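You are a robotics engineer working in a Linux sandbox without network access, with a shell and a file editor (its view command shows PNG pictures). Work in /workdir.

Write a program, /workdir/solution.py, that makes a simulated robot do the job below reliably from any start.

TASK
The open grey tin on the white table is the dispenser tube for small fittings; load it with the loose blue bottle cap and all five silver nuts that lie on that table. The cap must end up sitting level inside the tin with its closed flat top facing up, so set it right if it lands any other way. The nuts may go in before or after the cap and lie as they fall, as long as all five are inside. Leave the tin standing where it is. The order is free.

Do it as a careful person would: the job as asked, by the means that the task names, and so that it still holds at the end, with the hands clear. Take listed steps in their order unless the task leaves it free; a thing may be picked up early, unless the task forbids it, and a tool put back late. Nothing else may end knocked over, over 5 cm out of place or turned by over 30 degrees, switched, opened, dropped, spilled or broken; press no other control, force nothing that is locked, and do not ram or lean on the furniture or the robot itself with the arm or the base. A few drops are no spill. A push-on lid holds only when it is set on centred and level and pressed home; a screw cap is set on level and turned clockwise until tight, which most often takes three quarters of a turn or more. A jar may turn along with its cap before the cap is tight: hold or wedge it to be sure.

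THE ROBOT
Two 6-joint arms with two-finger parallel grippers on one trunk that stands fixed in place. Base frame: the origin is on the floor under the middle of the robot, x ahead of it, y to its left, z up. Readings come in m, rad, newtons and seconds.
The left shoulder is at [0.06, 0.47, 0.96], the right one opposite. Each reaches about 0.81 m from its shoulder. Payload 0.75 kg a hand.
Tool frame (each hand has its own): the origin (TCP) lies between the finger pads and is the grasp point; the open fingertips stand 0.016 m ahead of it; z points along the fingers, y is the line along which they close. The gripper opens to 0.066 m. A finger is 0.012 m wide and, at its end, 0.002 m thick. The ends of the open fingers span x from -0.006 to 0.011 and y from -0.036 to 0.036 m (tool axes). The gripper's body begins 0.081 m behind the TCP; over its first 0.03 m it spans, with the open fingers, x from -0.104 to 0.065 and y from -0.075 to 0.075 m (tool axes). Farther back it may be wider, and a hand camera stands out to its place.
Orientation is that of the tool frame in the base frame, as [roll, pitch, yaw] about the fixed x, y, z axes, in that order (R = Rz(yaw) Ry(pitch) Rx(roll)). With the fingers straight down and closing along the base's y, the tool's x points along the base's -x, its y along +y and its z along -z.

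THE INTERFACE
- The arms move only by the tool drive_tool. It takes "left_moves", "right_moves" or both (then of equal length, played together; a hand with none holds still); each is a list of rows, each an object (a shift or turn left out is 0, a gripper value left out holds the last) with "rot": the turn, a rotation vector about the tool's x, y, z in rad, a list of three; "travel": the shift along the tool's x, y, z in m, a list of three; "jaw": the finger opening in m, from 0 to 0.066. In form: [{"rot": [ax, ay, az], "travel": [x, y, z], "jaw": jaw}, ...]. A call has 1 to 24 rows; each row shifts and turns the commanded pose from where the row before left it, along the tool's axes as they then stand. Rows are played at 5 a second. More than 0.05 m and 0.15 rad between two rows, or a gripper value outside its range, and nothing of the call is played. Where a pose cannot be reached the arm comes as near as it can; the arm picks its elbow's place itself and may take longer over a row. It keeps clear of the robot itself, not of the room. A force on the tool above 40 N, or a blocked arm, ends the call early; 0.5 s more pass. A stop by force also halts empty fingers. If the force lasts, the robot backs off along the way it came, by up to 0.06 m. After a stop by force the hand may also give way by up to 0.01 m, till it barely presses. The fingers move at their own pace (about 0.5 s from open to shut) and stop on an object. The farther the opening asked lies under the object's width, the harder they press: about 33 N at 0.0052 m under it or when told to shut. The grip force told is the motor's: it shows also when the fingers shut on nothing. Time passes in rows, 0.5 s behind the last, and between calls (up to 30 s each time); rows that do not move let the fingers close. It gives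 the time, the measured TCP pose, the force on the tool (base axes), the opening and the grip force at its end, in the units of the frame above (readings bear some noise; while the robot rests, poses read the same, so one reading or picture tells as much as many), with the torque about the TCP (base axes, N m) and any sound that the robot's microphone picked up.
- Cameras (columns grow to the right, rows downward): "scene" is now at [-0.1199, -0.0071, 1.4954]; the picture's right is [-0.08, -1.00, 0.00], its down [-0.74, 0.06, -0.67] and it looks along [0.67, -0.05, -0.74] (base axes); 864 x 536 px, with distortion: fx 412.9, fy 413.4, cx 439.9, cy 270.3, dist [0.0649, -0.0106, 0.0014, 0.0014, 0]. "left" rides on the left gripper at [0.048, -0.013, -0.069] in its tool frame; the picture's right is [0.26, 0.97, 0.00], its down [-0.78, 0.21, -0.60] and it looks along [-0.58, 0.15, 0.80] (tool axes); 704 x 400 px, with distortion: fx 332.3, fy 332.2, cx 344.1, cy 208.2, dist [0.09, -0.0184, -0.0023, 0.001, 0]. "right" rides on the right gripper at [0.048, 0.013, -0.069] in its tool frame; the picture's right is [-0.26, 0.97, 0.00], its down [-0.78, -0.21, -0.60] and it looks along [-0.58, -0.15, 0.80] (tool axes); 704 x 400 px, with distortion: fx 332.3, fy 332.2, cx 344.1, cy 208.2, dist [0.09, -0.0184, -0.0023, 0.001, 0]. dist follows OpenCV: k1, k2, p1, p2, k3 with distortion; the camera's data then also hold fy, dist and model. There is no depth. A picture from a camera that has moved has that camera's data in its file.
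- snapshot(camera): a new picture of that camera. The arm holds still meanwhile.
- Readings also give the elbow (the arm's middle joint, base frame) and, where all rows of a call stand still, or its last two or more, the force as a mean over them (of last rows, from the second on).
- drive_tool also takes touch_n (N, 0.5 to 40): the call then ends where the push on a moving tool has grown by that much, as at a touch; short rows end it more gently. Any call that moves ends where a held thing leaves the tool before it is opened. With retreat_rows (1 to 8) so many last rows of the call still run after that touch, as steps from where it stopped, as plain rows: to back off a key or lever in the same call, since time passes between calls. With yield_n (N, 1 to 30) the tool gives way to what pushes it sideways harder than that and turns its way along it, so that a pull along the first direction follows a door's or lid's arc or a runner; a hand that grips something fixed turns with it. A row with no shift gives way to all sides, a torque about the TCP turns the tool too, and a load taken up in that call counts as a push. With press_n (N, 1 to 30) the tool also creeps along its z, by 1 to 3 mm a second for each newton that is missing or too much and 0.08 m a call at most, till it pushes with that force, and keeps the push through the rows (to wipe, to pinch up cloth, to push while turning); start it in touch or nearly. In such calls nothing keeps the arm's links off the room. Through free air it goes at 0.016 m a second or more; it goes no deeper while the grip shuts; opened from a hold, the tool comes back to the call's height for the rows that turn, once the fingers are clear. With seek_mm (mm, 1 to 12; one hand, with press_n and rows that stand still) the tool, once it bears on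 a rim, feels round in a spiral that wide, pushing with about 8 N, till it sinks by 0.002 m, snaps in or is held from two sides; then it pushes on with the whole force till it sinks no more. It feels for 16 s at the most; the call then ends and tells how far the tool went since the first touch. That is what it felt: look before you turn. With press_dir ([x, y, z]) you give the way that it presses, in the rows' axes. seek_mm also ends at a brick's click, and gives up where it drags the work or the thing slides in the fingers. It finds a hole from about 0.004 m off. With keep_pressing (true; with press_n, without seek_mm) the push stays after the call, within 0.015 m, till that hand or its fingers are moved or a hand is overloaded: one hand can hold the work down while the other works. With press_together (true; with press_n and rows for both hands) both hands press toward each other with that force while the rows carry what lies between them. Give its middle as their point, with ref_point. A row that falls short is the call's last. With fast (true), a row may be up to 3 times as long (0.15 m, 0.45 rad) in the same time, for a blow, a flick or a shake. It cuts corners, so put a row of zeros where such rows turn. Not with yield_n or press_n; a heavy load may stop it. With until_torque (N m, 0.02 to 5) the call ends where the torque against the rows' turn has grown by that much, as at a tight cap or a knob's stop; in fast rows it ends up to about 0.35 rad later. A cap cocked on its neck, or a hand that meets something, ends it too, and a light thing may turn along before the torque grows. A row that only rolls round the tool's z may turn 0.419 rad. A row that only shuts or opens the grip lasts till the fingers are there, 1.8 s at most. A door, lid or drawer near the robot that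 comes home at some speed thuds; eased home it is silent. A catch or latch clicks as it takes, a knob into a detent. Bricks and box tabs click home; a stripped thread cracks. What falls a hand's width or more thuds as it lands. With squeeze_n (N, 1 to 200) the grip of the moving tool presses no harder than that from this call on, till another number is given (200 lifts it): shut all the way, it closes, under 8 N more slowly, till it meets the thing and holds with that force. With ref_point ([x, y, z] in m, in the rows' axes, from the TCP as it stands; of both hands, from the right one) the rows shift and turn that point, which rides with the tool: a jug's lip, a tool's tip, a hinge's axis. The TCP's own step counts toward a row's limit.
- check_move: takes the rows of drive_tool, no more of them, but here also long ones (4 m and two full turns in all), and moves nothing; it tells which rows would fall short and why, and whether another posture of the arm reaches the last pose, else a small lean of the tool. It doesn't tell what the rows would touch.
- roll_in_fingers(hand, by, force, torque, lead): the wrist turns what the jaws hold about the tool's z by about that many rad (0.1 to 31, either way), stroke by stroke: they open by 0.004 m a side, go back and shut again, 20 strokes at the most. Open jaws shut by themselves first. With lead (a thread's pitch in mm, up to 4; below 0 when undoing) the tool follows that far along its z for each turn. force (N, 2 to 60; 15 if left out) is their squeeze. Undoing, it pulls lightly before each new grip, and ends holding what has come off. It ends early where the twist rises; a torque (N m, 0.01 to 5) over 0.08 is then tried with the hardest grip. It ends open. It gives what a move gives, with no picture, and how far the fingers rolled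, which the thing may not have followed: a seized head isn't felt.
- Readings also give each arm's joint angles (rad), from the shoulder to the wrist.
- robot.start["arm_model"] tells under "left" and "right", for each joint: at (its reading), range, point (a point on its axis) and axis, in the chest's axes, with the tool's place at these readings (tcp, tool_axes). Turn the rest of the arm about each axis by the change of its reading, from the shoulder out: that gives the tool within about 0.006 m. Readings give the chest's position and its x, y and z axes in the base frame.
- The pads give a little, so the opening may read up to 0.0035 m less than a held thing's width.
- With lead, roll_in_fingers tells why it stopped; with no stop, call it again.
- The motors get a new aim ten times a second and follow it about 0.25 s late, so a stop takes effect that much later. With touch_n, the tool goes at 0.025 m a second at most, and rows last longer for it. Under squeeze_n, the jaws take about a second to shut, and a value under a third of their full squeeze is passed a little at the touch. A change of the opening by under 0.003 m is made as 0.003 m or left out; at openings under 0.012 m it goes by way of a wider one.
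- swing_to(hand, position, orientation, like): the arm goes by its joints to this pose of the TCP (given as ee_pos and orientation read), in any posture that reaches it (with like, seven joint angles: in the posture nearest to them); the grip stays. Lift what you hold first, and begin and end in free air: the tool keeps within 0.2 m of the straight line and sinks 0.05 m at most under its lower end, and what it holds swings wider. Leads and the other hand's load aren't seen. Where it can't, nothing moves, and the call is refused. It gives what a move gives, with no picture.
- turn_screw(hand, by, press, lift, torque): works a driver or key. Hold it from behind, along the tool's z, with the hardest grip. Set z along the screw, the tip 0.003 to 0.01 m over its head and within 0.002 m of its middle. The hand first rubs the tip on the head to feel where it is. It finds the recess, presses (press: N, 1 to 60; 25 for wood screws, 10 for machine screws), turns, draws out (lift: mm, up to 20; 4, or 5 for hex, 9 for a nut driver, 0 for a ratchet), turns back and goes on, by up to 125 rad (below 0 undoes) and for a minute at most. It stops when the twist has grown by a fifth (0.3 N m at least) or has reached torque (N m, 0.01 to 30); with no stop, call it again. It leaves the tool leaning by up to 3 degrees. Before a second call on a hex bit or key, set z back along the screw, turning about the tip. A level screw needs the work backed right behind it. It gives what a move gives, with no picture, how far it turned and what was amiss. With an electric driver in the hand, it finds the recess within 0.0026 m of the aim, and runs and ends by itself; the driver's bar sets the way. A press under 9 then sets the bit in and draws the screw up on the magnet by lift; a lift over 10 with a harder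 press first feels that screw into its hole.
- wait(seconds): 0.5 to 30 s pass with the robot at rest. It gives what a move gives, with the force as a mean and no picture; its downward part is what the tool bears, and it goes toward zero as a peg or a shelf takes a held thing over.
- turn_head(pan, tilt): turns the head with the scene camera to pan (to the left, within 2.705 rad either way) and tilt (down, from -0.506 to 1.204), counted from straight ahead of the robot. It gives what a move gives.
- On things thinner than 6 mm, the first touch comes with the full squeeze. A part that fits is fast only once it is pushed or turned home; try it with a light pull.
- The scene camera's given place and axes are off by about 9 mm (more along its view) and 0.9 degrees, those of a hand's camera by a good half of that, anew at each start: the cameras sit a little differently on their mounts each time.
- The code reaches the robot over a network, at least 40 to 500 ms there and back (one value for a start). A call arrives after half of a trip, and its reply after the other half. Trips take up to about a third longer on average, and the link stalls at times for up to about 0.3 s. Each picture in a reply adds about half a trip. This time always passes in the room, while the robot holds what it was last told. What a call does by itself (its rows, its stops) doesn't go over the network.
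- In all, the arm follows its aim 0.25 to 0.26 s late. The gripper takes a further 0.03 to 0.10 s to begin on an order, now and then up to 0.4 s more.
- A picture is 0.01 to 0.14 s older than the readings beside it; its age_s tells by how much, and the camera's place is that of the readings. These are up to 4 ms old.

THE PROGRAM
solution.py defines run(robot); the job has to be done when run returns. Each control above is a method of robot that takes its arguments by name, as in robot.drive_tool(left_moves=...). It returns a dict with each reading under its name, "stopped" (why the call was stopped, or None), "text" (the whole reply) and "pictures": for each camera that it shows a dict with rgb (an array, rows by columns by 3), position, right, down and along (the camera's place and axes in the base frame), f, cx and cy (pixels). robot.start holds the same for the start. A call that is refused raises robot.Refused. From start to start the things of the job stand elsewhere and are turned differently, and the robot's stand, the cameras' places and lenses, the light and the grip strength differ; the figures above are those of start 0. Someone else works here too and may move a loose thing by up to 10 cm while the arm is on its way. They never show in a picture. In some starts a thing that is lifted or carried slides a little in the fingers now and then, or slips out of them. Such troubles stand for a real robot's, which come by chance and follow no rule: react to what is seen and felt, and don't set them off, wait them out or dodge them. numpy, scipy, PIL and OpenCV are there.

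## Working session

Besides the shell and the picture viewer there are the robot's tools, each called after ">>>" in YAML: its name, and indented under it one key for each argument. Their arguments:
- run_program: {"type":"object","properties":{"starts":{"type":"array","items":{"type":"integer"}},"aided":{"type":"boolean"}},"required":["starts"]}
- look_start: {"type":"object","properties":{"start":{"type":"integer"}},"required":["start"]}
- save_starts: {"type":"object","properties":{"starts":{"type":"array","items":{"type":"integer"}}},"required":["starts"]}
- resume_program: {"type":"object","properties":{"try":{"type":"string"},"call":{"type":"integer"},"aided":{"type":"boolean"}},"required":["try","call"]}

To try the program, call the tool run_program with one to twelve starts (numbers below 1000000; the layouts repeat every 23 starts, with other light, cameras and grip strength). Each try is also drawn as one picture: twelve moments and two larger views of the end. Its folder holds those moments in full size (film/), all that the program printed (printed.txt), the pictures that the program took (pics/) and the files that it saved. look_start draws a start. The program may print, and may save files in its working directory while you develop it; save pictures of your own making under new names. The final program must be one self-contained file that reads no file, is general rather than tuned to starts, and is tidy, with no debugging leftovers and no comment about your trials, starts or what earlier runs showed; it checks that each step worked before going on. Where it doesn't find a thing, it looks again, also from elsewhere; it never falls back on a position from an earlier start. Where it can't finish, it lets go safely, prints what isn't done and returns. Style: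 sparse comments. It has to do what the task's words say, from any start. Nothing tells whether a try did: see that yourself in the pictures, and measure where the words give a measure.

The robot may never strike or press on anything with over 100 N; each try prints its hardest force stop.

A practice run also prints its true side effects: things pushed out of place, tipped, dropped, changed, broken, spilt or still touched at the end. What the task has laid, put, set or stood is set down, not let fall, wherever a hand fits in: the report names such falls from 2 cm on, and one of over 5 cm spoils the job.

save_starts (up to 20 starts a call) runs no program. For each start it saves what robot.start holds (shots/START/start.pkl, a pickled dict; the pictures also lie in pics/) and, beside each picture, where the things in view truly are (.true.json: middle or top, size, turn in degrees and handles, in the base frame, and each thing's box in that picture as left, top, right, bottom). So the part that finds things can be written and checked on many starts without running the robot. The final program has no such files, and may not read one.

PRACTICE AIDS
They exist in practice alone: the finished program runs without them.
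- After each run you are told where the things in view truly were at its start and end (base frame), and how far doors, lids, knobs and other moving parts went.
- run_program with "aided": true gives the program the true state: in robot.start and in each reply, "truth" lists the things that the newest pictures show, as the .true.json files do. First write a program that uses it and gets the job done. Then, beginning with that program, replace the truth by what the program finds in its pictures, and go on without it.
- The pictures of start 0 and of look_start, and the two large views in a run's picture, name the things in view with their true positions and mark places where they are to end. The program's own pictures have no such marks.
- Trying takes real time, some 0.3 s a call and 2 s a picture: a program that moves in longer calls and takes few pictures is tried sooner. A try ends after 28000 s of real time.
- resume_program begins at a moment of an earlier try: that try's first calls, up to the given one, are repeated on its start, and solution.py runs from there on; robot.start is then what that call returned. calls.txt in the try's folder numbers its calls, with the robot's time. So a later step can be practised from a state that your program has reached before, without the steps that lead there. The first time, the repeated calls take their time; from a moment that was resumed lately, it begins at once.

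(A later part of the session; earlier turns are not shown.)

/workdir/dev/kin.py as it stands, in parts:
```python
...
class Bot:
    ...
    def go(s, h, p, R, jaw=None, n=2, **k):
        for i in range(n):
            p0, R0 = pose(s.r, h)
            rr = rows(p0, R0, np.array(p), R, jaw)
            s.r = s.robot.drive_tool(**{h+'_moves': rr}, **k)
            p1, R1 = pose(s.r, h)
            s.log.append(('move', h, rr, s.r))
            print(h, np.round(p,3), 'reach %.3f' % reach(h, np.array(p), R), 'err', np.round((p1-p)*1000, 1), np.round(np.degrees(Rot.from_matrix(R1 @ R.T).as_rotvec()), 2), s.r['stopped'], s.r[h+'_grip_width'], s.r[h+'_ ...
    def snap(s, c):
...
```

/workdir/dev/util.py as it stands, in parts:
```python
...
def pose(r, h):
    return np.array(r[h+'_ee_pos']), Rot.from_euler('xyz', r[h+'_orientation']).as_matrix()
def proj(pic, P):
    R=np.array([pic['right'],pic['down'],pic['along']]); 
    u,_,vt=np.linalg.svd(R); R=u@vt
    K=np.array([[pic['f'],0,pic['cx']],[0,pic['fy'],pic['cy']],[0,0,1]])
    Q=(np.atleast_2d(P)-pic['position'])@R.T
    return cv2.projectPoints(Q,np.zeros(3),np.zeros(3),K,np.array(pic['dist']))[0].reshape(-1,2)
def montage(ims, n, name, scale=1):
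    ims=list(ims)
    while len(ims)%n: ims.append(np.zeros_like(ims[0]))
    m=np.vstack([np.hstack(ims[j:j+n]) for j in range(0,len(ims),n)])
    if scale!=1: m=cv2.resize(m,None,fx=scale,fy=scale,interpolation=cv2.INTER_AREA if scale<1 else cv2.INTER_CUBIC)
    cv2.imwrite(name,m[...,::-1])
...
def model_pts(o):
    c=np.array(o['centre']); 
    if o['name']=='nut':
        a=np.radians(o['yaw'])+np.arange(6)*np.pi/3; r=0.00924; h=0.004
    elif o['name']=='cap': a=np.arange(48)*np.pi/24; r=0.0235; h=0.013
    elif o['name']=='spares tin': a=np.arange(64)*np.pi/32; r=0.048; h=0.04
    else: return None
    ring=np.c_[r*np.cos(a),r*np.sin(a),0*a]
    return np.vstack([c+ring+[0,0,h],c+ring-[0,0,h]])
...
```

View /workdir/dev/z.png

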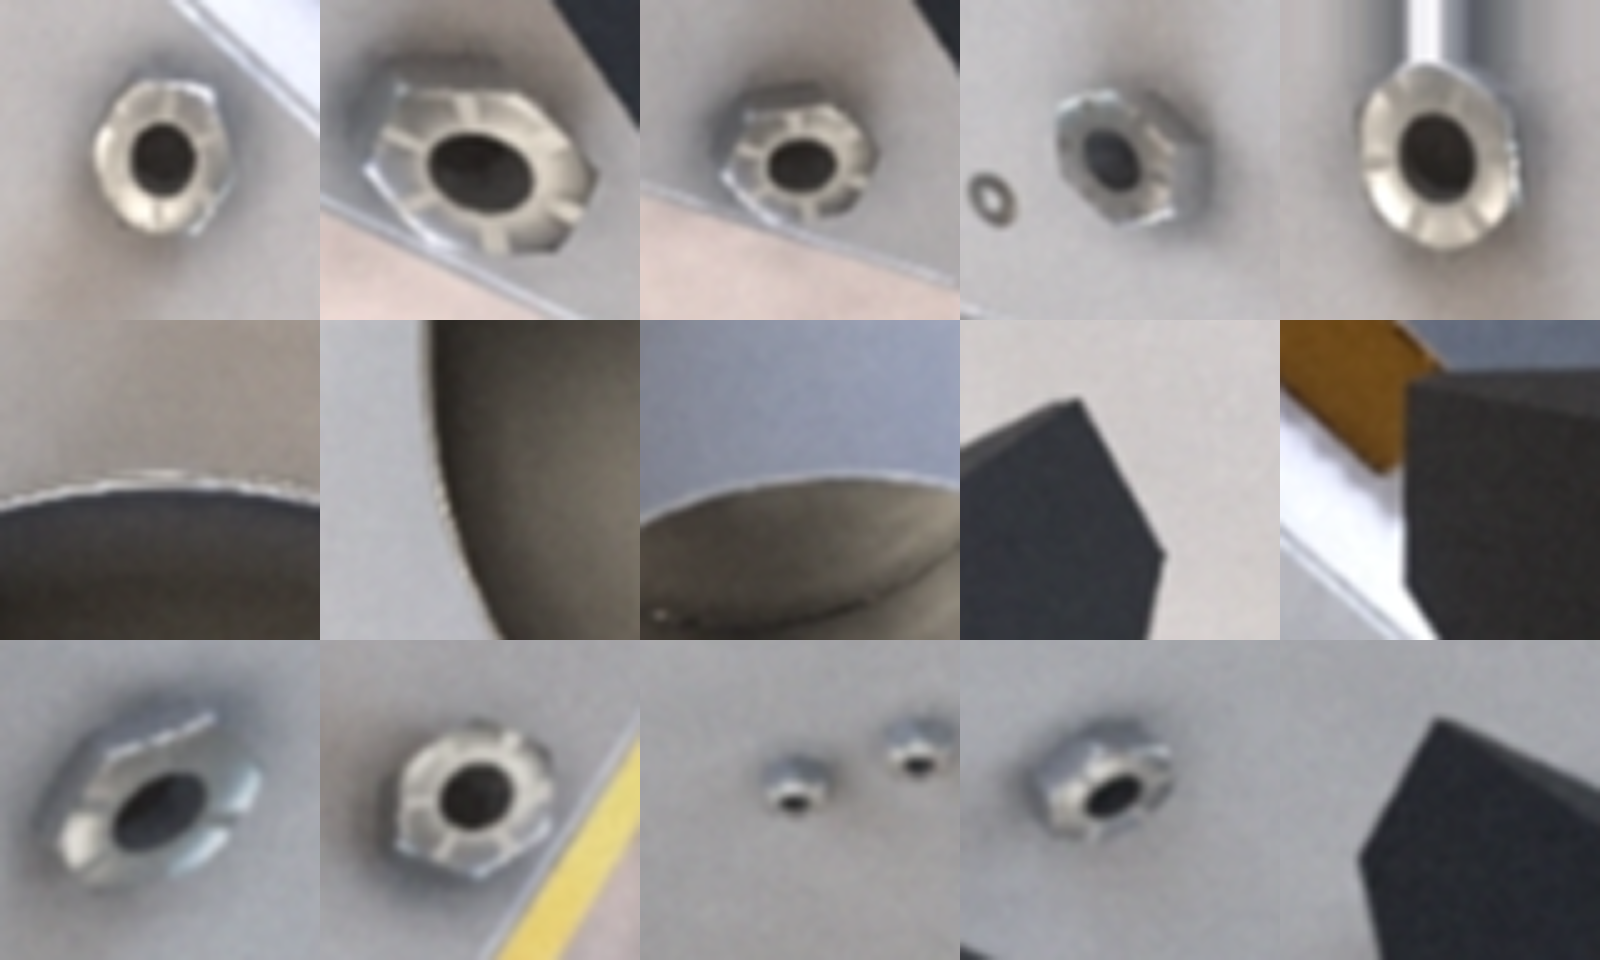

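```bash
cd /workdir/dev; cat > vis.py <<'EOF'
import numpy as np, cv2
from scipy.spatial.transform import Rotation
UP = np.array([0., 0., 1.])
def turn(v): return Rotation.from_rotvec(v).as_matrix()
def unit(v): return v / np.maximum(np.linalg.norm(v, axis=-1, keepdims=True), 1e-12)
def spokes(a): return np.stack([np.cos(a), np.sin(a), np.zeros_like(a)], -1)

class View:
    def __init__(self, pic):
        self.rgb = pic['rgb'].astype(np.float32)
        self.grey = self.rgb.mean(2)
        self.focal = np.array([pic['f'], pic.get('fy', pic['f'])])
        self.centre = np.array([pic['cx'], pic['cy']])
        self.dist = np.array(pic.get('dist', np.zeros(5)), float)
        self.pos = np.array(pic['position'], float)
        self.axes = Rotation.from_matrix(np.array([pic['right'], pic['down'], pic['along']]).T).as_matrix()
        self.free = np.ones(self.grey.shape, np.float32)
    def placed(self, pos, axes):
        import copy
        v = copy.copy(self); v.pos, v.axes = pos, axes
        return v
    def project(self, P):
        Q = (P - self.pos) @ self.axes
        z = np.maximum(Q[..., 2], 1e-4)
        x, y = np.clip(Q[..., 0] / z, -1.8, 1.8), np.clip(Q[..., 1] / z, -1.3, 1.3)
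        k1, k2, p1, p2, k3 = self.dist
        r = x * x + y * y
        g = 1 + r * (k1 + r * (k2 + r * k3))
        uv = np.stack([x * g + 2 * p1 * x * y + p2 * (r + 2 * x * x), y * g + p1 * (r + 2 * y * y) + 2 * p2 * x * y], -1)
        return uv * self.focal + self.centre
    def rays(self, uv):
        K = np.array([[self.focal[0], 0, self.centre[0]], [0, self.focal[1], self.centre[1]], [0, 0, 1]])
        xy = cv2.undistortPoints(np.array(uv, float).reshape(-1, 1, 2), K, self.dist).reshape(-1, 2)
        return np.c_[xy, np.ones(len(xy))] @ self.axes.T
    def on_plane(self, uv, z):
        d = self.rays(uv)
        return self.pos + d * ((z - self.pos[2]) / d[:, 2:])

def sample(image, uv, outside=0):
    uv = np.asarray(uv, np.float32)
    flat = uv.reshape(-1, 1, 2) if uv.ndim == 2 else uv
    out = cv2.remap(image, flat, None, cv2.INTER_LINEAR, borderValue=outside)
    return out.reshape(uv.shape[:-1] + image.shape[2:])

def trace(image, outline, x0, sigma, spans, start=None, floor=4.):
    """outline(x) -> view, points, tangents, outward, polarity, shown"""
    x = np.array(x0 if start is None else start, float)
    for span in spans:
        view, P, T, O, polarity, shown = outline(x)
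        uv = view.project(P)
        t = unit(view.project(P + 1e-4 * T) - uv)
        n = np.c_[t[:, 1], -t[:, 0]]
        n *= np.sign(((view.project(P + 1e-4 * O) - uv) * n).sum(1))[:, None]
        s = np.arange(-span - 1, span + 1.01, 0.25)
        line = uv[:, None] + s[:, None] * n[:, None]
        profile = sum(sample(image, line + k * t[:, None]) for k in (-1, 0, 1)) / 3
        slope = profile[:, 8:] - profile[:, :-8]
        slope = np.where(polarity[:, None] == 0, abs(slope), slope * polarity[:, None])
        s = s[4:-4]
        best = (slope * (1 - 0.4 * (s / span) ** 2)).argmax(1)
        strength = slope[np.arange(len(uv)), best]
        near = (abs(s - s[best, None]) <= 1.5) * np.maximum(slope - 0.6 * strength[:, None], 0) + 1e-9
        gap = (near * s).sum(1) / near.sum(1)
        shown = shown & (sample(view.free, line).min(1) > 0.99)
        w = shown * np.clip((strength - floor) / (4 * floor), 0, 1)
        J = np.zeros((len(uv), len(x)))
        for i in range(len(x)):
            e = np.zeros(len(x)); e[i] = 1e-3 * sigma[i]
            v2, P2 = outline(x + e)[:2]
            J[:, i] = ((v2.project(P2) - uv) * n).sum(1) * 1e3
        off = (x - x0) / sigma
        step = np.zeros(len(x))
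        for _ in range(5):
            res = gap - J @ step
            W = w / (1 + (res / (0.3 * span)) ** 2) ** 2 * 0.5
            H = J.T @ (W[:, None] * J) + np.eye(len(x))
            step = np.linalg.solve(H, J.T @ (W * gap) - off)
        x = x + step * sigma
    good = (w > 0.3) & (abs(res) < 1)
    return x, good, shown, np.sqrt(np.diag(np.linalg.inv(H))) * sigma, res, uv

def join(*parts):
    return [np.concatenate(a) for a in zip(*parts)]
def circle(c, r, n, polarity, shown=None):
    O = spokes(np.arange(n) * 2 * np.pi / n)
    P = c + r * O
    return P, np.cross(UP, O), O, np.full(n, polarity), np.ones(n, bool) if shown is None else shown(P, O)
def flanks(eye, c, r, h, n, polarity):
    d = eye - c
    far = np.hypot(d[0], d[1])
    a = np.arctan2(d[1], d[0]) + np.repeat([-1, 1], n) * np.arccos(min(r / far, 1))
    O = spokes(a)
    P = c + r * O + np.tile(np.linspace(0.1, 0.9, n), 2)[:, None] * h * UP
    return P, np.tile(UP, (2 * n, 1)), O, np.full(2 * n, polarity), np.full(2 * n, far > 1.3 * r)
def facing(eye): return lambda P, O: (unit(eye - P) * O).sum(1) > 0.05
def tin_curves(eye, c, rin=0.0472):
    def through(P, O):
        Q = P + (eye - P) * ((c[2] + 0.08 - P[:, 2:]) / (eye[2] - P[:, 2:]))
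        return np.linalg.norm((Q - c)[:, :2], axis=1) < rin - 0.004
    return join(circle(c + 0.08 * UP, rin, 96, 1), circle(c, 0.048, 48, 0, facing(eye)), flanks(eye, c, 0.048, 0.08, 10, 0))
def cap_curves(eye, c):
    f = facing(eye)
    return join(circle(c + 0.026 * UP, 0.0235, 48, 1, lambda P, O: ~f(P, O)), circle(c, 0.0235, 48, 1, f), flanks(eye, c, 0.0235, 0.026, 4, 1))
EOF
cat > a1.py <<'EOF'
from util import *
from vis import *
import sys
np.set_printoptions(precision=1,suppress=True,linewidth=200)
def finger_mask(v):
    m=(cv2.GaussianBlur(v.grey,(0,0),1)<75).astype(np.uint8)
    poly=np.zeros_like(m)
    return m
def holes(v):
    g=np.log(v.grey+10); out=[]
    for s in (1.5,2.2,3.2,4.6):
        d=cv2.GaussianBlur(g,(0,0),s*1.6)-cv2.GaussianBlur(g,(0,0),s)
        out.append(d)
    d=np.max(out,0); mx=cv2.dilate(d,np.ones((9,9)))
    ys,xs=np.nonzero((d==mx)&(d>0.15))
    keep=[]
    for x,y in zip(xs,ys):
        k=[1.5,2.2,3.2,4.6][int(np.argmax([o[y,x] for o in out]))]
        ring=sample(g,np.array([x,y])+2.2*k*spokes(np.arange(16)*np.pi/8)[:,:2])
        if np.sort(ring)[1]-g[y,x]>0.4: keep.append((x,y))
    return np.array(keep,float).reshape(-1,2)
POLY={'right':[[(0,290),(220,150),(243,188),(195,400),(0,400)],[(478,82),(704,74),(704,400),(660,400),(478,135)]],
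      'left':[[(0,92),(245,92),(245,135),(70,400),(0,400)],[(470,152),(704,285),(704,400),(495,400),(448,188)]]}
def solve(h,r,pic,truth):
    v=View(pic); p,R=pose(r,h)
    m=np.zeros(v.grey.shape,np.uint8)
    for q in POLY[h]: cv2.fillPoly(m,[np.array(q)],1)
    m=cv2.dilate(m,np.ones((41,41)))&cv2.dilate((v.grey<85).astype(np.uint8),np.ones((5,5)))
    v.free=1-m.astype(np.float32)
    tin=np.array([o['centre'] for o in truth if o['name']=='spares tin'][0])-0.04*UP
    cap=np.array([o['centre'] for o in truth if o['name']=='cap'][0])-0.013*UP
    nuts=np.array([o['centre'] for o in truth if o['name']=='nut'])+0.004*UP
    def mv(x): D=turn(x[3:]); return v.placed(p+x[:3]+D@(v.pos-p),D@v.axes)
    H=holes(v)
    # coarse
    rng=np.random.default_rng(0); sig=np.array([.006]*3+[.035]*3)
    gx=cv2.GaussianBlur(v.grey,(0,0),3)
    def score(x):
        w=mv(x); O=spokes(np.arange(40)*np.pi/20)
        a=w.project(tin+.08*UP+.043*O); b=w.project(tin+.08*UP+.052*O)
        s=np.clip((sample(gx,b)-sample(gx,a))/30,-1,1)*sample(v.free,a)*sample(v.free,b)
        d=np.linalg.norm(w.project(nuts)[:,None]-H[None],axis=2).min(1) if len(H) else np.full(5,99.)
        return s.sum()+6*np.exp(-(d/6)**2).sum()-0.5*((x/sig)**2).sum()
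    X=rng.normal(size=(600,6))*sig
    for it in range(5):
        sc=np.array([score(x) for x in X]); top=X[np.argsort(-sc)[:10]]
        X=np.vstack([top,np.repeat(top,20,0)+rng.normal(size=(200,6))*sig*0.3*0.6**it])
    x=top[0]
    def outline(x):
        w=mv(x[:6])
        parts=[tin_curves(w.pos,tin,x[6]),cap_curves(w.pos,cap)]+[circle(c,x[7],20,1) for c in nuts]
        return (w,*join(*parts))
    x,good,shown,sd,res,uv=trace(v.grey,outline,np.r_[np.zeros(6),0.0472,0.004],np.r_[sig*2,.0005,.0003],(6,4,3,3,2,2),np.r_[x,0.0472,0.004])
    im=pic['rgb'].copy()
    for u,g,s in zip(uv,good,shown):
        if s: cv2.circle(im,(int(round(u[0])),int(round(u[1]))),1,(0,255,0) if g else (255,0,0),-1)
    return x,good.sum(),shown.sum(),sd,im
if __name__=='__main__':
  ims=[]; out=[]
  for st in (0,3,9):
    L=pickle.load(open(f'../runs/005_start{st}/log.pkl','rb'))
    print('start',st)
    for e in L:
        if e[0]!='snap': continue
        _,h,r,s=e; p,R=pose(r,h)
        x,g,n,sd,im=solve(h,r,s['pictures'][h],L[0][1]['truth']); ims.append(im)
        out.append((st,h,r,x,sd,g,n))
        print(h[0],g,n,'dp',x[:3]*1000,'dr',np.degrees(x[3:6]),'| tool',R.T@x[:3]*1000,np.degrees(R.T@x[3:6]),'sd %.1f'%np.degrees(sd[3:6].max()),'r %.2f %.2f'%tuple(x[6:]*1000),np.array(r[h+'_joint angles'])[[1,3,5,6]])
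  pickle.dump(out,open('a1.pkl','wb'))
  montage(ims[:24:2],3,'z.png',0.7)
EOF
time python3 a1.py
```

```text
start 0
l 185 223 dp [  1.1 -10.5   1.8] dr [ 0.3 -2.9  0.7] | tool [-9.4 -4.9 -1.8] [-2.6 -1.3 -0.7] sd 0.1 r 46.66 3.96 [0.  1.4 1.7 0. ]
l 173 194 dp [ -0.8 -11.2   1.2] dr [ 0.4 -2.8  1.1] | tool [-8.8 -6.9 -1.2] [-2.5 -1.2 -1.2] sd 0.1 r 46.64 3.92 [ 0.5  0.7  1.9 -0. ]
l 167 208 dp [ -1.2 -10.5   4.2] dr [ 0.2 -2.7  0.2] | tool [-8.8 -6.9 -1.9] [-2.3 -1.3  0.4] sd 0.1 r 46.77 4.06 [0.2 1.3 1.3 0. ]
l 135 153 dp [ 0.3 -8.9  2.5] dr [-0.3 -2.8  1. ] | tool [-2.9 -8.7 -1.6] [-0.5 -2.8 -0.7] sd 0.3 r 47.03 4.15 [0.5 0.7 1.8 0.7]
l 178 185 dp [ 1.1 -6.1  4.6] dr [-0.6 -2.4  0.8] | tool [ 2.1 -7.  -2.4] [ 1.7 -1.9 -0.2] sd 0.1 r 47.05 3.96 [0.5 0.8 1.5 1.5]
l 128 151 dp [-1.6 -4.3  4.3] dr [-0.9 -2.5  0.5] | tool [ 5.7 -1.5 -2.2] [ 2.7 -0.   0.4] sd 0.3 r 47.02 3.97 [0.6 0.8 1.2 2.2]
l 76 110 dp [ 0.4 -1.5  4.4] dr [-2.2 -0.6 -1.1] | tool [ 3.4 -1.1 -3. ] [-0.2  2.5  0.5] sd 0.8 r 47.23 4.00 [0.6 0.8 1.2 2.7]
l 71 100 dp [-1.6 -5.1  4.4] dr [-0.  -1.3 -0.3] | tool [ 6.6  1.5 -1.7] [0.9 0.4 0.9] sd 0.7 r 47.20 3.97 [0.5 1.  1.1 2.7]
l 79 88 dp [ 0.6 -7.3  6.5] dr [-0.6 -2.1  0.5] | tool [-1.4 -8.8 -3.8] [ 0.6 -2.2  0. ] sd 0.5 r 47.29 4.00 [0.5 0.8 1.5 1. ]
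l 95 128 dp [ -4.7 -10.3   4. ] dr [ 0.8 -2.9  1.5] | tool [-11.   -3.4  -3.4] [-2.9  1.2 -1.2] sd 0.4 r 46.97 3.97 [ 0.5  0.8  1.7 -0.7]
l 131 138 dp [-6.6 -8.4  2.9] dr [ 0.3 -3.2  1.1] | tool [-10.4   3.4  -1.5] [-1.7  2.9 -0. ] sd 0.2 r 46.89 3.90 [ 0.5  0.7  1.5 -1.5]
l 174 194 dp [ -0.8 -10.8   1.3] dr [ 0.4 -2.8  1.2] | tool [-8.5 -6.8 -1.4] [-2.5 -1.2 -1.2] sd 0.1 r 46.64 3.91 [ 0.5  0.8  1.9 -0. ]
r 184 252 dp [ 8.8  4.7 -5.5] dr [-0.2 -1.9 -1.3] | tool [-9.1 -4.   5.6] [ 1.6 -0.9  1.3] sd 0.2 r 47.00 3.96 [-0.2  1.6  1.7 -0. ]
r 190 230 dp [ 9.3  5.7 -6.7] dr [ 0.1 -1.4 -1.5] | tool [-10.2  -3.8   6.7] [ 1.1 -1.   1.5] sd 0.2 r 46.94 4.11 [ 0.2  1.2  1.8 -0. ]
r 151 224 dp [ 8.   5.6 -2.2] dr [ 0.1 -1.4 -0.9] | tool [-8.5 -2.8  4.6] [ 1.2 -0.9  0.6] sd 0.2 r 47.39 3.99 [0.  1.6 1.3 0. ]
r 137 155 dp [ 4.8  9.2 -4.8] dr [-0.6 -1.4 -1.3] | tool [-9.1 -5.   4.8] [1.4 0.7 1.3] sd 0.2 r 47.09 3.93 [ 0.4  1.   1.8 -0.7]
r 115 141 dp [-1.2 11.4 -5.7] dr [-0.5 -1.  -1.7] | tool [-8.5 -7.3  6.2] [0.3 1.2 1.6] sd 0.4 r 46.90 3.98 [ 0.5  0.7  1.8 -1.5]
r 50 57 dp [-3.3  6.6 -4.5] dr [ 1.  -0.1 -0. ] | tool [-4.5 -5.3  5.2] [1.  0.1 0.2] sd 4.0 r 47.23 4.00 [ 0.5  0.8  1.5 -2.2]
r 111 112 dp [-7.   5.7 -7.9] dr [-0.5 -1.6 -1.7] | tool [-6.  -7.2  7.5] [-1.6  1.4  1.1] sd 0.3 r 46.83 4.10 [ 0.5  0.8  1.5 -2.7]
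r 90 96 dp [-6.3  7.4 -6.2] dr [ 0.4 -1.1 -0.9] | tool [-5.9 -7.7  6.1] [-0.5  1.4  0.4] sd 0.4 r 47.15 4.03 [ 0.3  1.3  0.9 -2.7]
r 108 125 dp [ 1.8 12.2 -6.9] dr [-0.3 -1.6 -1.6] | tool [-10.7  -5.1   7.7] [1.5 0.9 1.5] sd 0.3 r 46.88 4.01 [ 0.5  0.7  1.8 -1. ]
r 84 153 dp [ 1.2 -7.6  6. ] dr [ 1.1 -0.7  0.4] | tool [ 0.3 -7.7 -6. ] [-0.9 -0.9 -0.4] sd 0.5 r 47.21 4.02 [0.4 1.  1.8 0.7]
r 103 105 dp [ 4.2 -4.4 -6.8] dr [ 0.1 -2.1 -1.8] | tool [-5.9 -1.6  6.8] [-1.3 -1.8  1.7] sd 0.3 r 47.13 4.05 [0.5 0.7 1.8 1.5]
r 189 230 dp [ 9.4  5.6 -6.8] dr [ 0.1 -1.5 -1.5] | tool [-10.2  -3.9   6.8] [ 1.1 -1.   1.5] sd 0.2 r 46.92 4.10 [ 0.2  1.2  1.8 -0. ]
start 3
l 180 235 dp [-6.3 -8.8 -7.1] dr [-2.5  0.4  0.6] | tool [ -3.7 -10.2   7.1] [ 1.8 -1.8 -0.6] sd 0.2 r 46.73 4.04 [-0.2  1.6  1.7 -0. ]
l 216 240 dp [-5.9 -9.  -7. ] dr [-2.5  0.4  0.7] | tool [ -3.9 -10.1   7. ] [ 1.8 -1.8 -0.7] sd 0.1 r 46.68 3.92 [0.2 1.1 1.8 0. ]
l 166 253 dp [ -4.9 -11.1  -4.8] dr [-2.6  0.3  1.3] | tool [ -4.7 -10.4   6.3] [ 1.4 -2.  -1.7] sd 0.1 r 46.80 4.08 [ 0.   1.6  1.3 -0. ]
l 152 174 dp [-2.4 -9.5 -6.1] dr [-2.5  0.5  0.8] | tool [-0.1 -9.8  6.1] [ 2.5 -0.1 -0.8] sd 0.2 r 46.75 3.93 [0.4 1.  1.8 0.7]
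l 132 139 dp [ 1.9 -6.8 -5.3] dr [-2.7  0.6  0.6] | tool [ 2.  -6.3  5.9] [ 2.   1.8 -0.8] sd 0.5 r 47.25 3.99 [0.5 0.7 1.8 1.5]
l 169 171 dp [ 3.  -4.2 -3.3] dr [-3.   0.4  0.7] | tool [ 2.3 -3.1  4.8] [ 0.8  2.7 -1.3] sd 0.3 r 47.21 4.06 [0.6 0.7 1.5 2.2]
l 107 108 dp [ 2.3 -2.4 -4.6] dr [-3.   0.5  0.6] | tool [ 1.3 -1.2  5.3] [-0.8  2.7 -1.2] sd 0.5 r 47.12 4.09 [0.6 0.7 1.5 2.7]
l 100 102 dp [ 5.1 -2.6 -1.7] dr [-3.   1.1  1. ] | tool [ 1.8 -3.8  4.3] [-0.7  2.3 -2.3] sd 1.5 r 47.16 4.11 [0.3 1.3 0.9 2.7]
l 173 179 dp [ 0.4 -9.  -5.3] dr [-2.4  0.6  0.5] | tool [ 0.3 -8.6  5.9] [ 2.3  0.7 -0.7] sd 0.1 r 46.97 4.00 [0.5 0.7 1.8 1. ]
l 94 124 dp [-7.8 -4.9 -6.3] dr [-2.9  0.5  0.3] | tool [-5.6 -7.3  6.3] [ 0.3 -2.9 -0.3] sd 0.4 r 47.15 4.10 [ 0.4  1.   1.8 -0.7]
l 80 96 dp [-6.9 -3.5 -6. ] dr [-2.   0.4  0.2] | tool [-7.5 -2.2  5.9] [-1.3 -1.6 -0.3] sd 0.6 r 46.83 4.06 [ 0.5  0.7  1.8 -1.5]
l 198 229 dp [-5.9 -9.  -6.7] dr [-2.5  0.4  0.7] | tool [ -3.9 -10.1   6.7] [ 1.8 -1.8 -0.7] sd 0.1 r 46.67 3.96 [0.2 1.2 1.8 0. ]
r 161 238 dp [ 6.1  3.1 -2.7] dr [-0.5 -0.2  2.8] | tool [-5.9 -3.5  2.7] [ 0.4  0.3 -2.8] sd 0.3 r 47.12 3.98 [-0.1  1.5  1.7  0. ]
r 191 250 dp [ 7.5  5.1 -3.3] dr [-0.4  0.   2.7] | tool [-8.4 -3.4  3.3] [ 0.2  0.3 -2.7] sd 0.1 r 46.91 4.05 [ 0.3  1.   1.8 -0. ]
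r 173 251 dp [ 7.7  6.3 -1.6] dr [-0.7 -0.6  2.8] | tool [-8.8 -2.8  4.1] [ 0.2  0.2 -2.9] sd 0.1 r 46.82 3.96 [0.1 1.5 1.3 0. ]
r 106 139 dp [-0.2  6.3 -1.5] dr [-0.8  0.1  2.9] | tool [-6.2 -0.5  1.5] [-0.2  0.8 -2.9] sd 0.3 r 47.21 3.95 [ 0.5  0.8  1.9 -0.7]
r 88 151 dp [-6.9  4.4 -2.1] dr [-1.1 -0.1  1.9] | tool [-8.1  1.1  2. ] [-0.8  0.3 -2. ] sd 0.6 r 47.10 4.01 [ 0.5  0.7  1.6 -1.5]
r 94 102 dp [-8.1  0.1 -5.6] dr [-2.  -0.6  2.4] | tool [-9.3  1.1  3.2] [-1.3 -0.4 -2.8] sd 0.5 r 47.19 4.10 [ 0.6  0.8  1.4 -2.2]
r 81 108 dp [-6.8 -7.8 -5.6] dr [-0.1 -0.8 -1.2] | tool [-11.1   3.7   0.9] [-0.9  0.8  0.8] sd 1.0 r 47.33 4.02 [ 0.6  0.8  1.4 -2.7]
r 113 116 dp [-5.3 -3.4 -7.7] dr [-2.3 -0.7  2.3] | tool [-9.4  1.6  3. ] [-0.9 -1.3 -2.9] sd 0.4 r 47.20 4.11 [ 0.4  1.2  1.  -2.7]
r 107 120 dp [-3.5  7.6 -1.6] dr [-1.2 -0.6  2.8] | tool [-8.1  0.5  2.5] [-0.3  0.9 -3. ] sd 0.4 r 47.17 3.94 [ 0.5  0.7  1.7 -1. ]
r 86 113 dp [10.5 -1.4 -2.4] dr [ 0.  -0.2  2.7] | tool [-9.7 -4.2  2.4] [ 0.  -0.2 -2.7] sd 0.4 r 47.18 3.96 [0.5 0.8 1.9 0.7]
r 118 124 dp [10.2 -7.  -3.4] dr [-1.  -0.9  2.5] | tool [-12.3  -1.7   3.3] [ 0.4 -0.7 -2.7] sd 0.2 r 47.00 3.88 [0.5 0.7 1.7 1.5]
r 167 264 dp [4.9 1.2 4.1] dr [-1.3 -0.1  3.1] | tool [-3.7 -3.5 -4.1] [ 0.8  1.  -3.2] sd 0.2 r 47.59 4.02 [ 0.3  1.   1.8 -0. ]
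start 9
l 217 263 dp [-21.2  -5.9  11.1] dr [-2.4 -0.7  1.9] | tool [  5.7 -21.1 -11.2] [ 0.7 -2.4 -1.9] sd 0.2 r 46.71 3.92 [-0.2  1.6  1.7 -0. ]
l 197 226 dp [-20.6  -6.1  11.3] dr [-2.6 -0.6  1.9] | tool [  5.4 -20.8 -11.3] [ 0.8 -2.5 -1.9] sd 0.2 r 46.67 3.97 [ 0.2  1.2  1.8 -0. ]
l 100 279 dp [-10.1  -2.5   1.2] dr [-3.5 -2.1 -1.6] | tool [ 2.7 -9.9 -2. ] [ 0.5 -4.1  1.5] sd 0.3 r 47.30 3.97 [-0.   1.6  1.3  0. ]
l 133 161 dp [-19.2 -14.   11.8] dr [-3.2 -0.5  1.8] | tool [ 13.8 -19.3 -11.8] [ 2.9 -1.5 -1.8] sd 0.4 r 47.15 4.01 [0.3 1.  1.8 0.7]
l 75 163 dp [ -0.6 -21.2   0.9] dr [0.5 1.4 0.7] | tool [ 10.4 -18.5  -0. ] [-1.   1.  -0.7] sd 0.5 r 47.31 3.97 [0.5 0.7 1.8 1.5]
l 167 171 dp [ -1.6 -16.7  18.5] dr [-3.7  0.1  1.6] | tool [ 18.7  -8.6 -14.2] [ 1.6  3.1 -2.1] sd 0.3 r 47.00 4.07 [0.6 0.7 1.6 2.2]
l 94 108 dp [  2.2 -12.6  17.5] dr [-3.6 -1.3  2.2] | tool [ 16.7  -2.6 -13.6] [ 1.5  3.4 -2.3] sd 1.4 r 47.00 4.08 [0.6 0.7 1.6 2.7]
l 100 148 dp [-3.6 -6.9 22.8] dr [-3.5 -2.6  3. ] | tool [ 17.7  -1.  -16.4] [ 3.7  3.1 -2.2] sd 0.4 r 47.03 4.10 [0.3 1.4 0.9 2.7]
l 80 220 dp [-11.1 -15.8  -1.3] dr [-2.8 -2.1  2.2] | tool [ 10.6 -16.1   1.6] [ 2.7 -2.3 -2.2] sd 0.3 r 47.30 4.06 [0.5 0.7 1.8 1. ]
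l 50 186 dp [-4.3 -7.5  2.1] dr [-3.2  0.3  1.4] | tool [-8.  -3.1 -2.1] [-0.2 -3.2 -1.4] sd 0.4 r 47.17 3.89 [ 0.3  1.   1.8 -0.7]
l 66 134 dp [-4.   4.9 10.4] dr [-1.4 -1.5 -1.3] | tool [ -0.5  -5.7 -10.7] [-2.   0.3  1.3] sd 0.5 r 46.85 3.99 [ 0.5  0.7  1.8 -1.5]
l 192 223 dp [-20.4  -6.3  11.2] dr [-2.5 -0.6  1.9] | tool [  5.3 -20.7 -11.2] [ 0.8 -2.5 -1.9] sd 0.2 r 46.66 3.99 [ 0.2  1.2  1.8 -0. ]
r 184 248 dp [ 6.3 -8.3 -3.1] dr [-3.3 -3.9  1.6] | tool [ 3.9 -9.7  3.2] [ 5.   0.8 -1.6] sd 0.2 r 47.01 3.89 [-0.2  1.6  1.7  0. ]
r 207 270 dp [ 4.6 -6.  -4. ] dr [-3.3 -3.8  1.2] | tool [ 2.7 -7.   4. ] [ 4.9  0.9 -1.2] sd 0.2 r 46.96 3.98 [ 0.2  1.2  1.8 -0. ]
r 196 272 dp [ 5.1 -4.8 -6.4] dr [-3.5 -4.1  2.3] | tool [ 3.1 -6.8  5.8] [ 4.5  0.9 -3.6] sd 0.1 r 46.82 3.99 [-0.   1.6  1.3 -0. ]
r 60 158 dp [  9.  -12.7  -6.2] dr [ 0.1 -0.2 -0.5] | tool [13.9 -6.9  6.2] [ 0.2 -0.1  0.5] sd 0.6 r 47.24 3.97 [ 0.3  1.   1.8 -0.7]
r 132 163 dp [ 8.5 -3.  -3.6] dr [-3.2 -3.4  0.5] | tool [ 8.7 -2.2  3.7] [-0.6  4.6 -0.8] sd 0.3 r 47.20 4.00 [ 0.5  0.7  1.8 -1.5]
r 101 112 dp [ 8.6  2.1 -3. ] dr [-3.8 -4.   0.9] | tool [ 8.1 -0.3  4.6] [-3.8  3.3 -2.4] sd 0.3 r 47.13 4.01 [ 0.5  0.8  1.5 -2.2]
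r 100 100 dp [ 8.8  4.3 -3.4] dr [-4.  -3.   0.3] | tool [8.5 1.9 5.7] [-4.7  0.2 -1.6] sd 1.0 r 47.14 4.02 [ 0.5  0.8  1.6 -2.7]
r 103 106 dp [ 6.   6.1 -3.2] dr [-4.  -3.8  2. ] | tool [ 5.3 -0.3  7.4] [-3.5  0.  -4.7] sd 0.4 r 47.08 4.05 [ 0.3  1.3  0.9 -2.7]
r 101 148 dp [ 8.2 -5.8 -4.8] dr [-2.4 -3.7  2. ] | tool [ 8.9 -4.5  4.7] [ 2.2  3.6 -2.3] sd 0.3 r 47.22 4.01 [ 0.5  0.8  1.8 -1. ]
r 89 126 dp [ 2.5 -3.1 -4.2] dr [-3.6 -3.2  1.3] | tool [-1.4 -3.7  4.2] [ 4.4 -2.  -1.3] sd 0.5 r 47.08 3.92 [0.3 1.  1.8 0.7]
r 99 109 dp [ 0.9  2.1 -5. ] dr [-3.6 -3.5  0.5] | tool [0.2 1.9 5.2] [ 1.5 -4.7 -0.9] sd 0.2 r 46.88 3.90 [0.5 0.8 1.8 1.5]
r 206 270 dp [ 4.6 -6.  -4.1] dr [-3.3 -3.8  1.2] | tool [ 2.7 -7.   4.1] [ 4.9  0.9 -1.2] sd 0.2 r 47.00 3.99 [0.2 1.2 1.8 0. ]
real	0m20.129s
user	0m20.003s
sys	0m0.252s
```

```bash
cd /workdir/dev; cat > a2.py <<'EOF'
from util import *
from vis import *
np.set_printoptions(precision=1,suppress=True,linewidth=200)
ims=[]
for i in range(12):
    s=pickle.load(open(f'../shots/{i}/start.pkl','rb'))
    for h in ('left','right'):
        p,R=pose(s,h); v=View(s['pictures'][h])
        c=R.T@(v.pos-p); A=R.T@v.axes
        if i<7: print(i,h[0],c*1000,np.round(A[:,2],3)*100,v.focal,v.centre,v.dist*100,v.rgb.shape)
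        w=v.placed(c,A); im=(255*(v.rgb/255)**0.6).astype(np.uint8).copy()
        for sy in (-1,1):
            for x in (-0.006,0.006):
                u=w.project(np.array([x,sy*0.033,0.016])); cv2.circle(im,tuple(int(a) for a in u),2,(255,0,0),-1)
        ims.append(im[40:260,170:560])
montage(ims[:16],4,'z.png')
EOF
python3 a2.py
```

```text
0 l [ 48.1 -12.8 -69.6] [-57.7  15.3  80.2] [332.3 332.2] [344.1 208.2] [ 9.  -1.8 -0.2  0.1  0. ] (400, 704, 3)
0 r [ 47.6  12.6 -69.3] [-57.7 -15.3  80.2] [332.3 332.2] [344.1 208.2] [ 9.  -1.8 -0.2  0.1  0. ] (400, 704, 3)
1 l [ 47.6 -12.4 -69.6] [-57.6  15.2  80.3] [332.3 332.2] [344.1 208.2] [ 9.  -1.8 -0.2  0.1  0. ] (400, 704, 3)
1 r [ 48.1  12.5 -69.2] [-57.7 -15.3  80.2] [332.3 332.2] [344.1 208.2] [ 9.  -1.8 -0.2  0.1  0. ] (400, 704, 3)
2 l [ 47.5 -12.6 -69.2] [-57.7  15.5  80.2] [332.3 332.2] [344.1 208.2] [ 9.  -1.8 -0.2  0.1  0. ] (400, 704, 3)
2 r [ 47.6  13.  -69.4] [-57.6 -15.2  80.3] [332.3 332.2] [344.1 208.2] [ 9.  -1.8 -0.2  0.1  0. ] (400, 704, 3)
3 l [ 48.3 -12.6 -69.4] [-57.7  15.4  80.2] [332.3 332.2] [344.1 208.2] [ 9.  -1.8 -0.2  0.1  0. ] (400, 704, 3)
3 r [ 47.6  12.4 -69.4] [-57.6 -15.   80.3] [332.3 332.2] [344.1 208.2] [ 9.  -1.8 -0.2  0.1  0. ] (400, 704, 3)
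4 l [ 47.9 -12.3 -69.3] [-57.8  15.3  80.2] [332.3 332.2] [344.1 208.2] [ 9.  -1.8 -0.2  0.1  0. ] (400, 704, 3)
4 r [ 48.1  13.  -69.7] [-57.7 -15.3  80.2] [332.3 332.2] [344.1 208.2] [ 9.  -1.8 -0.2  0.1  0. ] (400, 704, 3)
5 l [ 47.7 -12.6 -69.6] [-57.5  15.3  80.4] [332.3 332.2] [344.1 208.2] [ 9.  -1.8 -0.2  0.1  0. ] (400, 704, 3)
5 r [ 48.   12.6 -69.6] [-57.6 -15.1  80.4] [332.3 332.2] [344.1 208.2] [ 9.  -1.8 -0.2  0.1  0. ] (400, 704, 3)
6 l [ 47.9 -12.6 -69.2] [-57.8  15.2  80.2] [332.3 332.2] [344.1 208.2] [ 9.  -1.8 -0.2  0.1  0. ] (400, 704, 3)
6 r [ 47.4  12.8 -69.4] [-57.6 -15.3  80.3] [332.3 332.2] [344.1 208.2] [ 9.  -1.8 -0.2  0.1  0. ] (400, 704, 3)
```

View /workdir/dev/z.png

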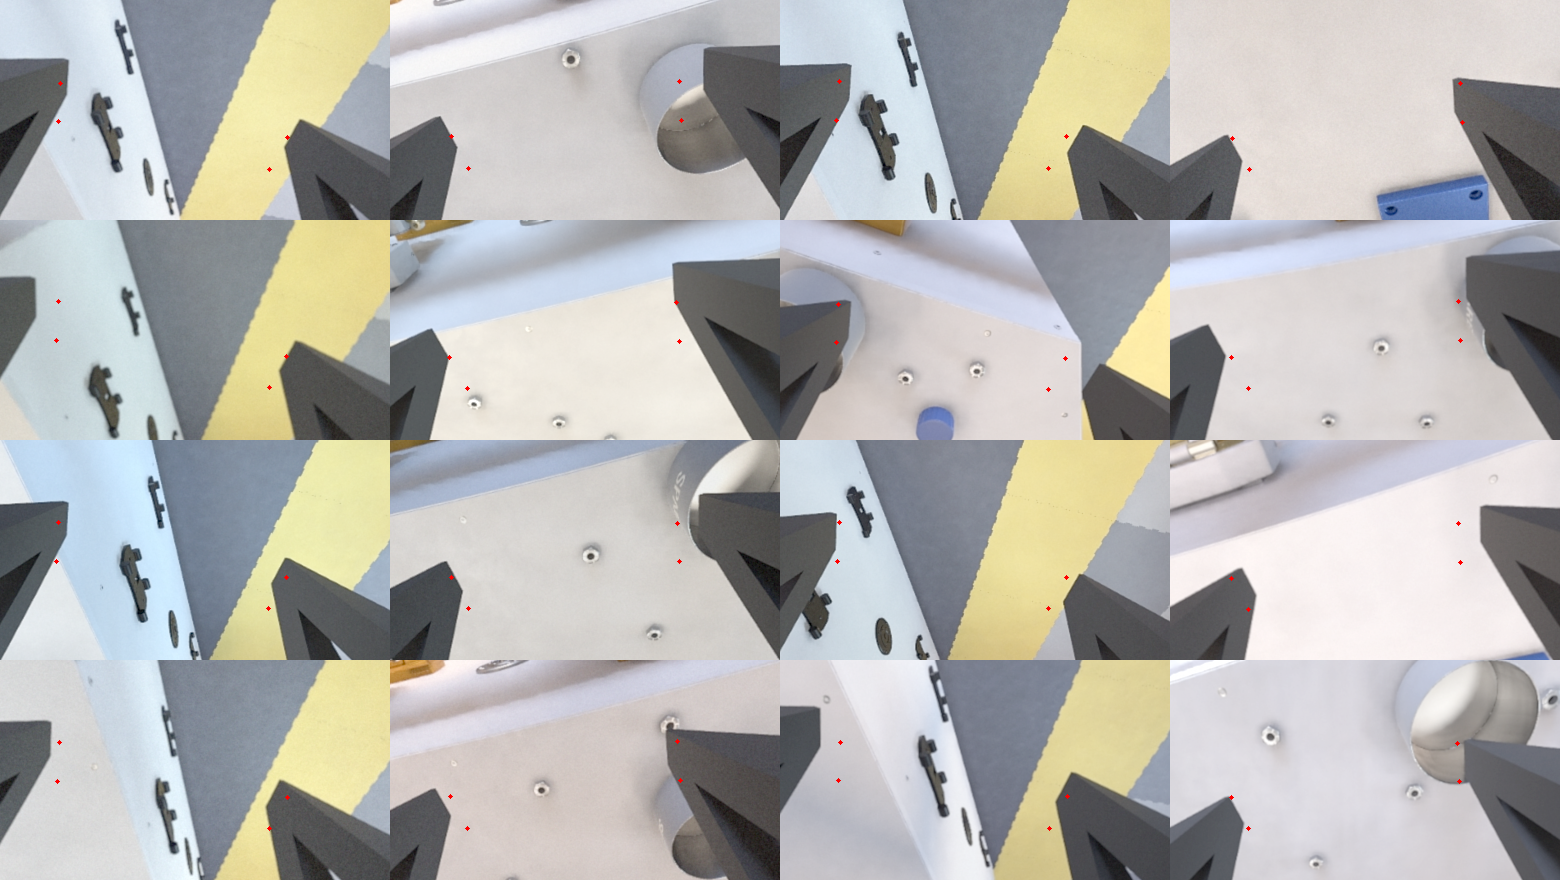

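```bash
cd /workdir/dev; cat > a3.py <<'EOF'
from util import *
from vis import *
np.set_printoptions(precision=2,suppress=True,linewidth=200)
# shape: xB,zB,xC,zC,y0,t, ax,ay, dx,dy
S0=np.array([0.008,0.016,-0.003,0.016,0.000,0.0015,0.25,0.43,0.36,0.07])
def finger_curves(S,jaw,n=12,L=0.03):
    parts=[]
    for s in (-1,1):
        m=np.array([1,s,1.]); o=np.array([0,jaw/2+S[4],0])
        B=np.array([S[0],0,S[1]]); C=np.array([S[2],0,S[3]]); A=B+[0,S[5],0]
        for p0,d,O in ((A,L*np.array([S[6],S[7],-1]),[1,0.5,0.5]),(B,C-B,[0,-1,0.3]),(C,L*np.array([-S[8],S[9],-1]),[-.3,-1,0])):
            f=np.linspace(0.12,0.88,n)[:,None]
            parts.append(((o+p0+f*d)*m,np.tile(unit(d*m),(n,1)),np.tile(O*m,(n,1)),np.ones(n),np.ones(n,bool)))
    return join(*parts)
data=[]
for i in range(40):
    s=pickle.load(open(f'../shots/{i}/start.pkl','rb'))
    for h in ('left','right'): data.append(((i,h),s['pictures'][h],s[h+'_grip_width']))
for c,r,s in pickle.load(open('../runs/004_start0/log.pkl','rb')):
    if c=='right' and r['right_grip_width']>0.02: data.append(((0,c),s['pictures'][c],r['right_grip_width']))
def nominal(h):
    s=1 if h=='right' else -1
    al=unit(np.array([-.5766,-.1525*s,.8027])); ri=unit(np.array([-.2557*s,.9668,0])); 
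    return np.array([.0478,.0127*s,-.0694]),np.c_[ri,np.cross(al,ri),al]
def cam(v,h,x): c,A=nominal(h); return v.placed(c+x[:3],turn(x[3:6])@A)
S=S0.copy(); X={}
for rnd in range(3):
    obs=[]
    for key,pic,jaw in data:
        v=View(pic); h=key[1]; cv=finger_curves(S,jaw)
        img=40*np.log(v.grey+10)
        if key not in X:
            g=np.arange(-0.015,0.0151,0.001); c,A=nominal(h); w=v.placed(c,A)
            D=np.stack(np.meshgrid(g,g,g[::2]),-1).reshape(-1,3)@A.T
            P,T,O=[a[::3] for a in cv[:3]]; uv=w.project(P); t=unit(w.project(P+1e-4*T)-uv); n=np.c_[t[:,1],-t[:,0]]; n*=np.sign(((w.project(P+1e-4*O)-uv)*n).sum(1))[:,None]
            U=w.project(P[None]-D[:,None]); b=cv2.GaussianBlur(img,(0,0),2)
            sc=np.clip(sample(b,U+4*n)-sample(b,U-4*n),-10,25).sum(1)
            X[key]=np.r_[D[sc.argmax()],0,0,0]
        x,good,shown,sd,res,uv=trace(img,lambda x:(cam(v,h,x),*cv),np.zeros(6),np.array([.005]*3+[.008]*3),(6,4,3),X[key],floor=2)
        w=cam(v,h,x); P,T,O=cv[:3]; uv=w.project(P); t=unit(w.project(P+1e-4*T)-uv); n=np.c_[t[:,1],-t[:,0]]; n*=np.sign(((w.project(P+1e-4*O)-uv)*n).sum(1))[:,None]
        s=np.arange(-6,6.01,.25); prof=sample(v.grey,uv[:,None]+s[:,None]*n[:,None]); sl=prof[:,8:]-prof[:,:-8]; s=s[4:-4]; b=sl.argmax(1); st=sl.max(1)
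        near=(abs(s-s[b,None])<=1.5)*np.maximum(sl-.6*st[:,None],0)+1e-9
        gap=(near*s).sum(1)/near.sum(1); X[key]=x
        v.rgb=v.grey=v.free=None
        obs.append((key,v,jaw,uv+gap[:,None]*n,n,st>20))
    keys=list(X)
    def f(z):
        S=z[:10]; e=[]
        for key,v,jaw,E,n,ok in obs:
            k=keys.index(key); w=cam(v,key[1],z[10+6*k:16+6*k]); P,T=finger_curves(S,jaw)[:2]
            uv=w.project(P); t=unit(w.project(P+1e-4*T)-uv); d=E-uv
            r=(d[:,0]*t[:,1]-d[:,1]*t[:,0])*ok/0.4
            e.append(np.sign(r)*np.sqrt(4*np.log1p(r*r/4)))
        e.append((z[10:].reshape(-1,6)/np.array([.005]*3+[.006]*3)).ravel()); e.append((S-S0)/np.array([.005]*4+[.002]*2+[.2]*4))
        return np.concatenate(e)
    z=np.r_[S,np.concatenate([X[k] for k in keys])]
    from scipy.sparse import lil_matrix
    N=len(f(z)); sp=lil_matrix((N,len(z))); sp[:,:10]=1
    for j,o in enumerate(obs): k=keys.index(o[0]); sp[72*j:72*j+72,10+6*k:16+6*k]=1
    for j in range(len(z)-10): sp[72*len(obs)+j,10+j]=1
    from scipy.optimize._numdiff import approx_derivative
    for it in range(6):
        J=approx_derivative(f,z,method='2-point',sparsity=sp,abs_step=1e-7).toarray(); z=z-np.linalg.lstsq(J,f(z),rcond=None)[0]
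    S=z[:10]; Z=z[10:].reshape(-1,6)
    for k,x in zip(keys,Z): X[k]=x
    print(S[:6]*1000,S[6:],'rms',np.sqrt(np.mean(f(z)**2))*.4)
    print(np.sqrt(np.diag(np.linalg.inv(J.T@J)))[:10]*1000)
print('mean',Z.mean(0)*1000,'sd',Z.std(0)*1000,'max',abs(Z).max(0)*1000)
for k in [(0,'left'),(0,'right'),(3,'left'),(3,'right'),(9,'left'),(9,'right')]: print(k,X[k][:3]*1000,np.degrees(X[k][3:]))
e=f(z)[:72*len(obs)].reshape(-1,72)*.4; print(np.sqrt((e**2).mean(1))); print(np.median(e[:80:2],0))
pickle.dump((S,X),open('a3.pkl','wb'))
EOF
time python3 a3.py
```

```text
[ 9.43 14.36 -6.84 14.24  0.75  2.56] [0.21 0.42 0.3  0.08] rms 1.0175313729260516
[0.56 0.58 0.57 0.58 0.07 0.27 2.45 7.2  6.51 2.99]
[ 9.49 14.95 -4.46 14.17  0.56  3.08] [0.21 0.42 0.36 0.1 ] rms 0.4240244108691566
[0.56 0.58 0.56 0.58 0.07 0.21 2.01 6.01 5.23 2.6 ]
[ 9.57 16.06 -1.78 15.3   0.41  1.1 ] [0.21 0.41 0.37 0.1 ] rms 0.4133516601868934
[0.56 0.57 0.56 0.57 0.05 0.19 1.9  5.6  4.3  1.97]
mean [ 0.26 -0.12  0.09 -0.81  0.02  0.24] sd [4.67 2.88 4.31 5.76 5.24 5.74] max [13.23 10.77  9.93 18.12 19.02 14.73]
(0, 'left') [-2.84 -1.66 -2.76] [-0.17  0.44 -0.24]
(0, 'right') [-6.47 -5.15  7.03] [-1.04 -0.06 -0.32]
(3, 'left') [-2.22 -4.5   7.09] [ 0.15  0.14 -0.14]
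(3, 'right') [-8.18 -0.02  3.2 ] [ 0.42 -0.48  0.05]
(9, 'left') [  8.3  -10.77  -9.93] [-0.14  0.54 -0.17]
(9, 'right') [ 6.21 -0.5   0.79] [-0.19 -0.03  0.16]
[0.35 0.37 0.42 0.42 0.43 0.32 0.41 0.59 0.35 0.33 0.4  0.39 0.38 0.3  0.45 0.47 0.56 0.46 0.35 0.49 0.48 0.51 0.42 0.33 0.54 0.47 0.34 0.42 0.42 0.32 0.54 0.36 0.39 0.43 0.35 0.42 0.64 0.46 0.33
 0.42 0.42 0.4  0.33 0.5  0.37 0.45 0.35 0.42 0.4  0.4  0.39 0.39 0.45 0.35 0.45 0.4  0.41 0.4  0.42 0.44 0.37 0.21 0.41 0.34 0.3  0.44 0.41 0.43 0.34 0.54 0.44 0.32 0.39 0.49 0.43 0.37 0.36 0.51
 0.42 0.35 0.43 0.44 0.5 ]
[ 0.   -0.    0.02  0.    0.    0.    0.    0.    0.    0.    0.    0.    0.    0.    0.    0.    0.    0.08  0.13  0.28  0.16 -0.6  -1.1  -1.33  0.    0.    0.    0.    0.    0.    0.01  0.    0.
  0.    0.    0.   -0.05 -0.04 -0.02  0.   -0.02 -0.01  0.    0.    0.02  0.    0.    0.05  0.26  0.14  0.09  0.   -0.07 -0.15 -0.26 -0.35 -0.18  1.05  1.47  1.54  0.    0.    0.    0.    0.    0.
  0.    0.    0.    0.    0.    0.  ]
real	0m14.870s
user	0m18.758s
sys	0m0.300s
```

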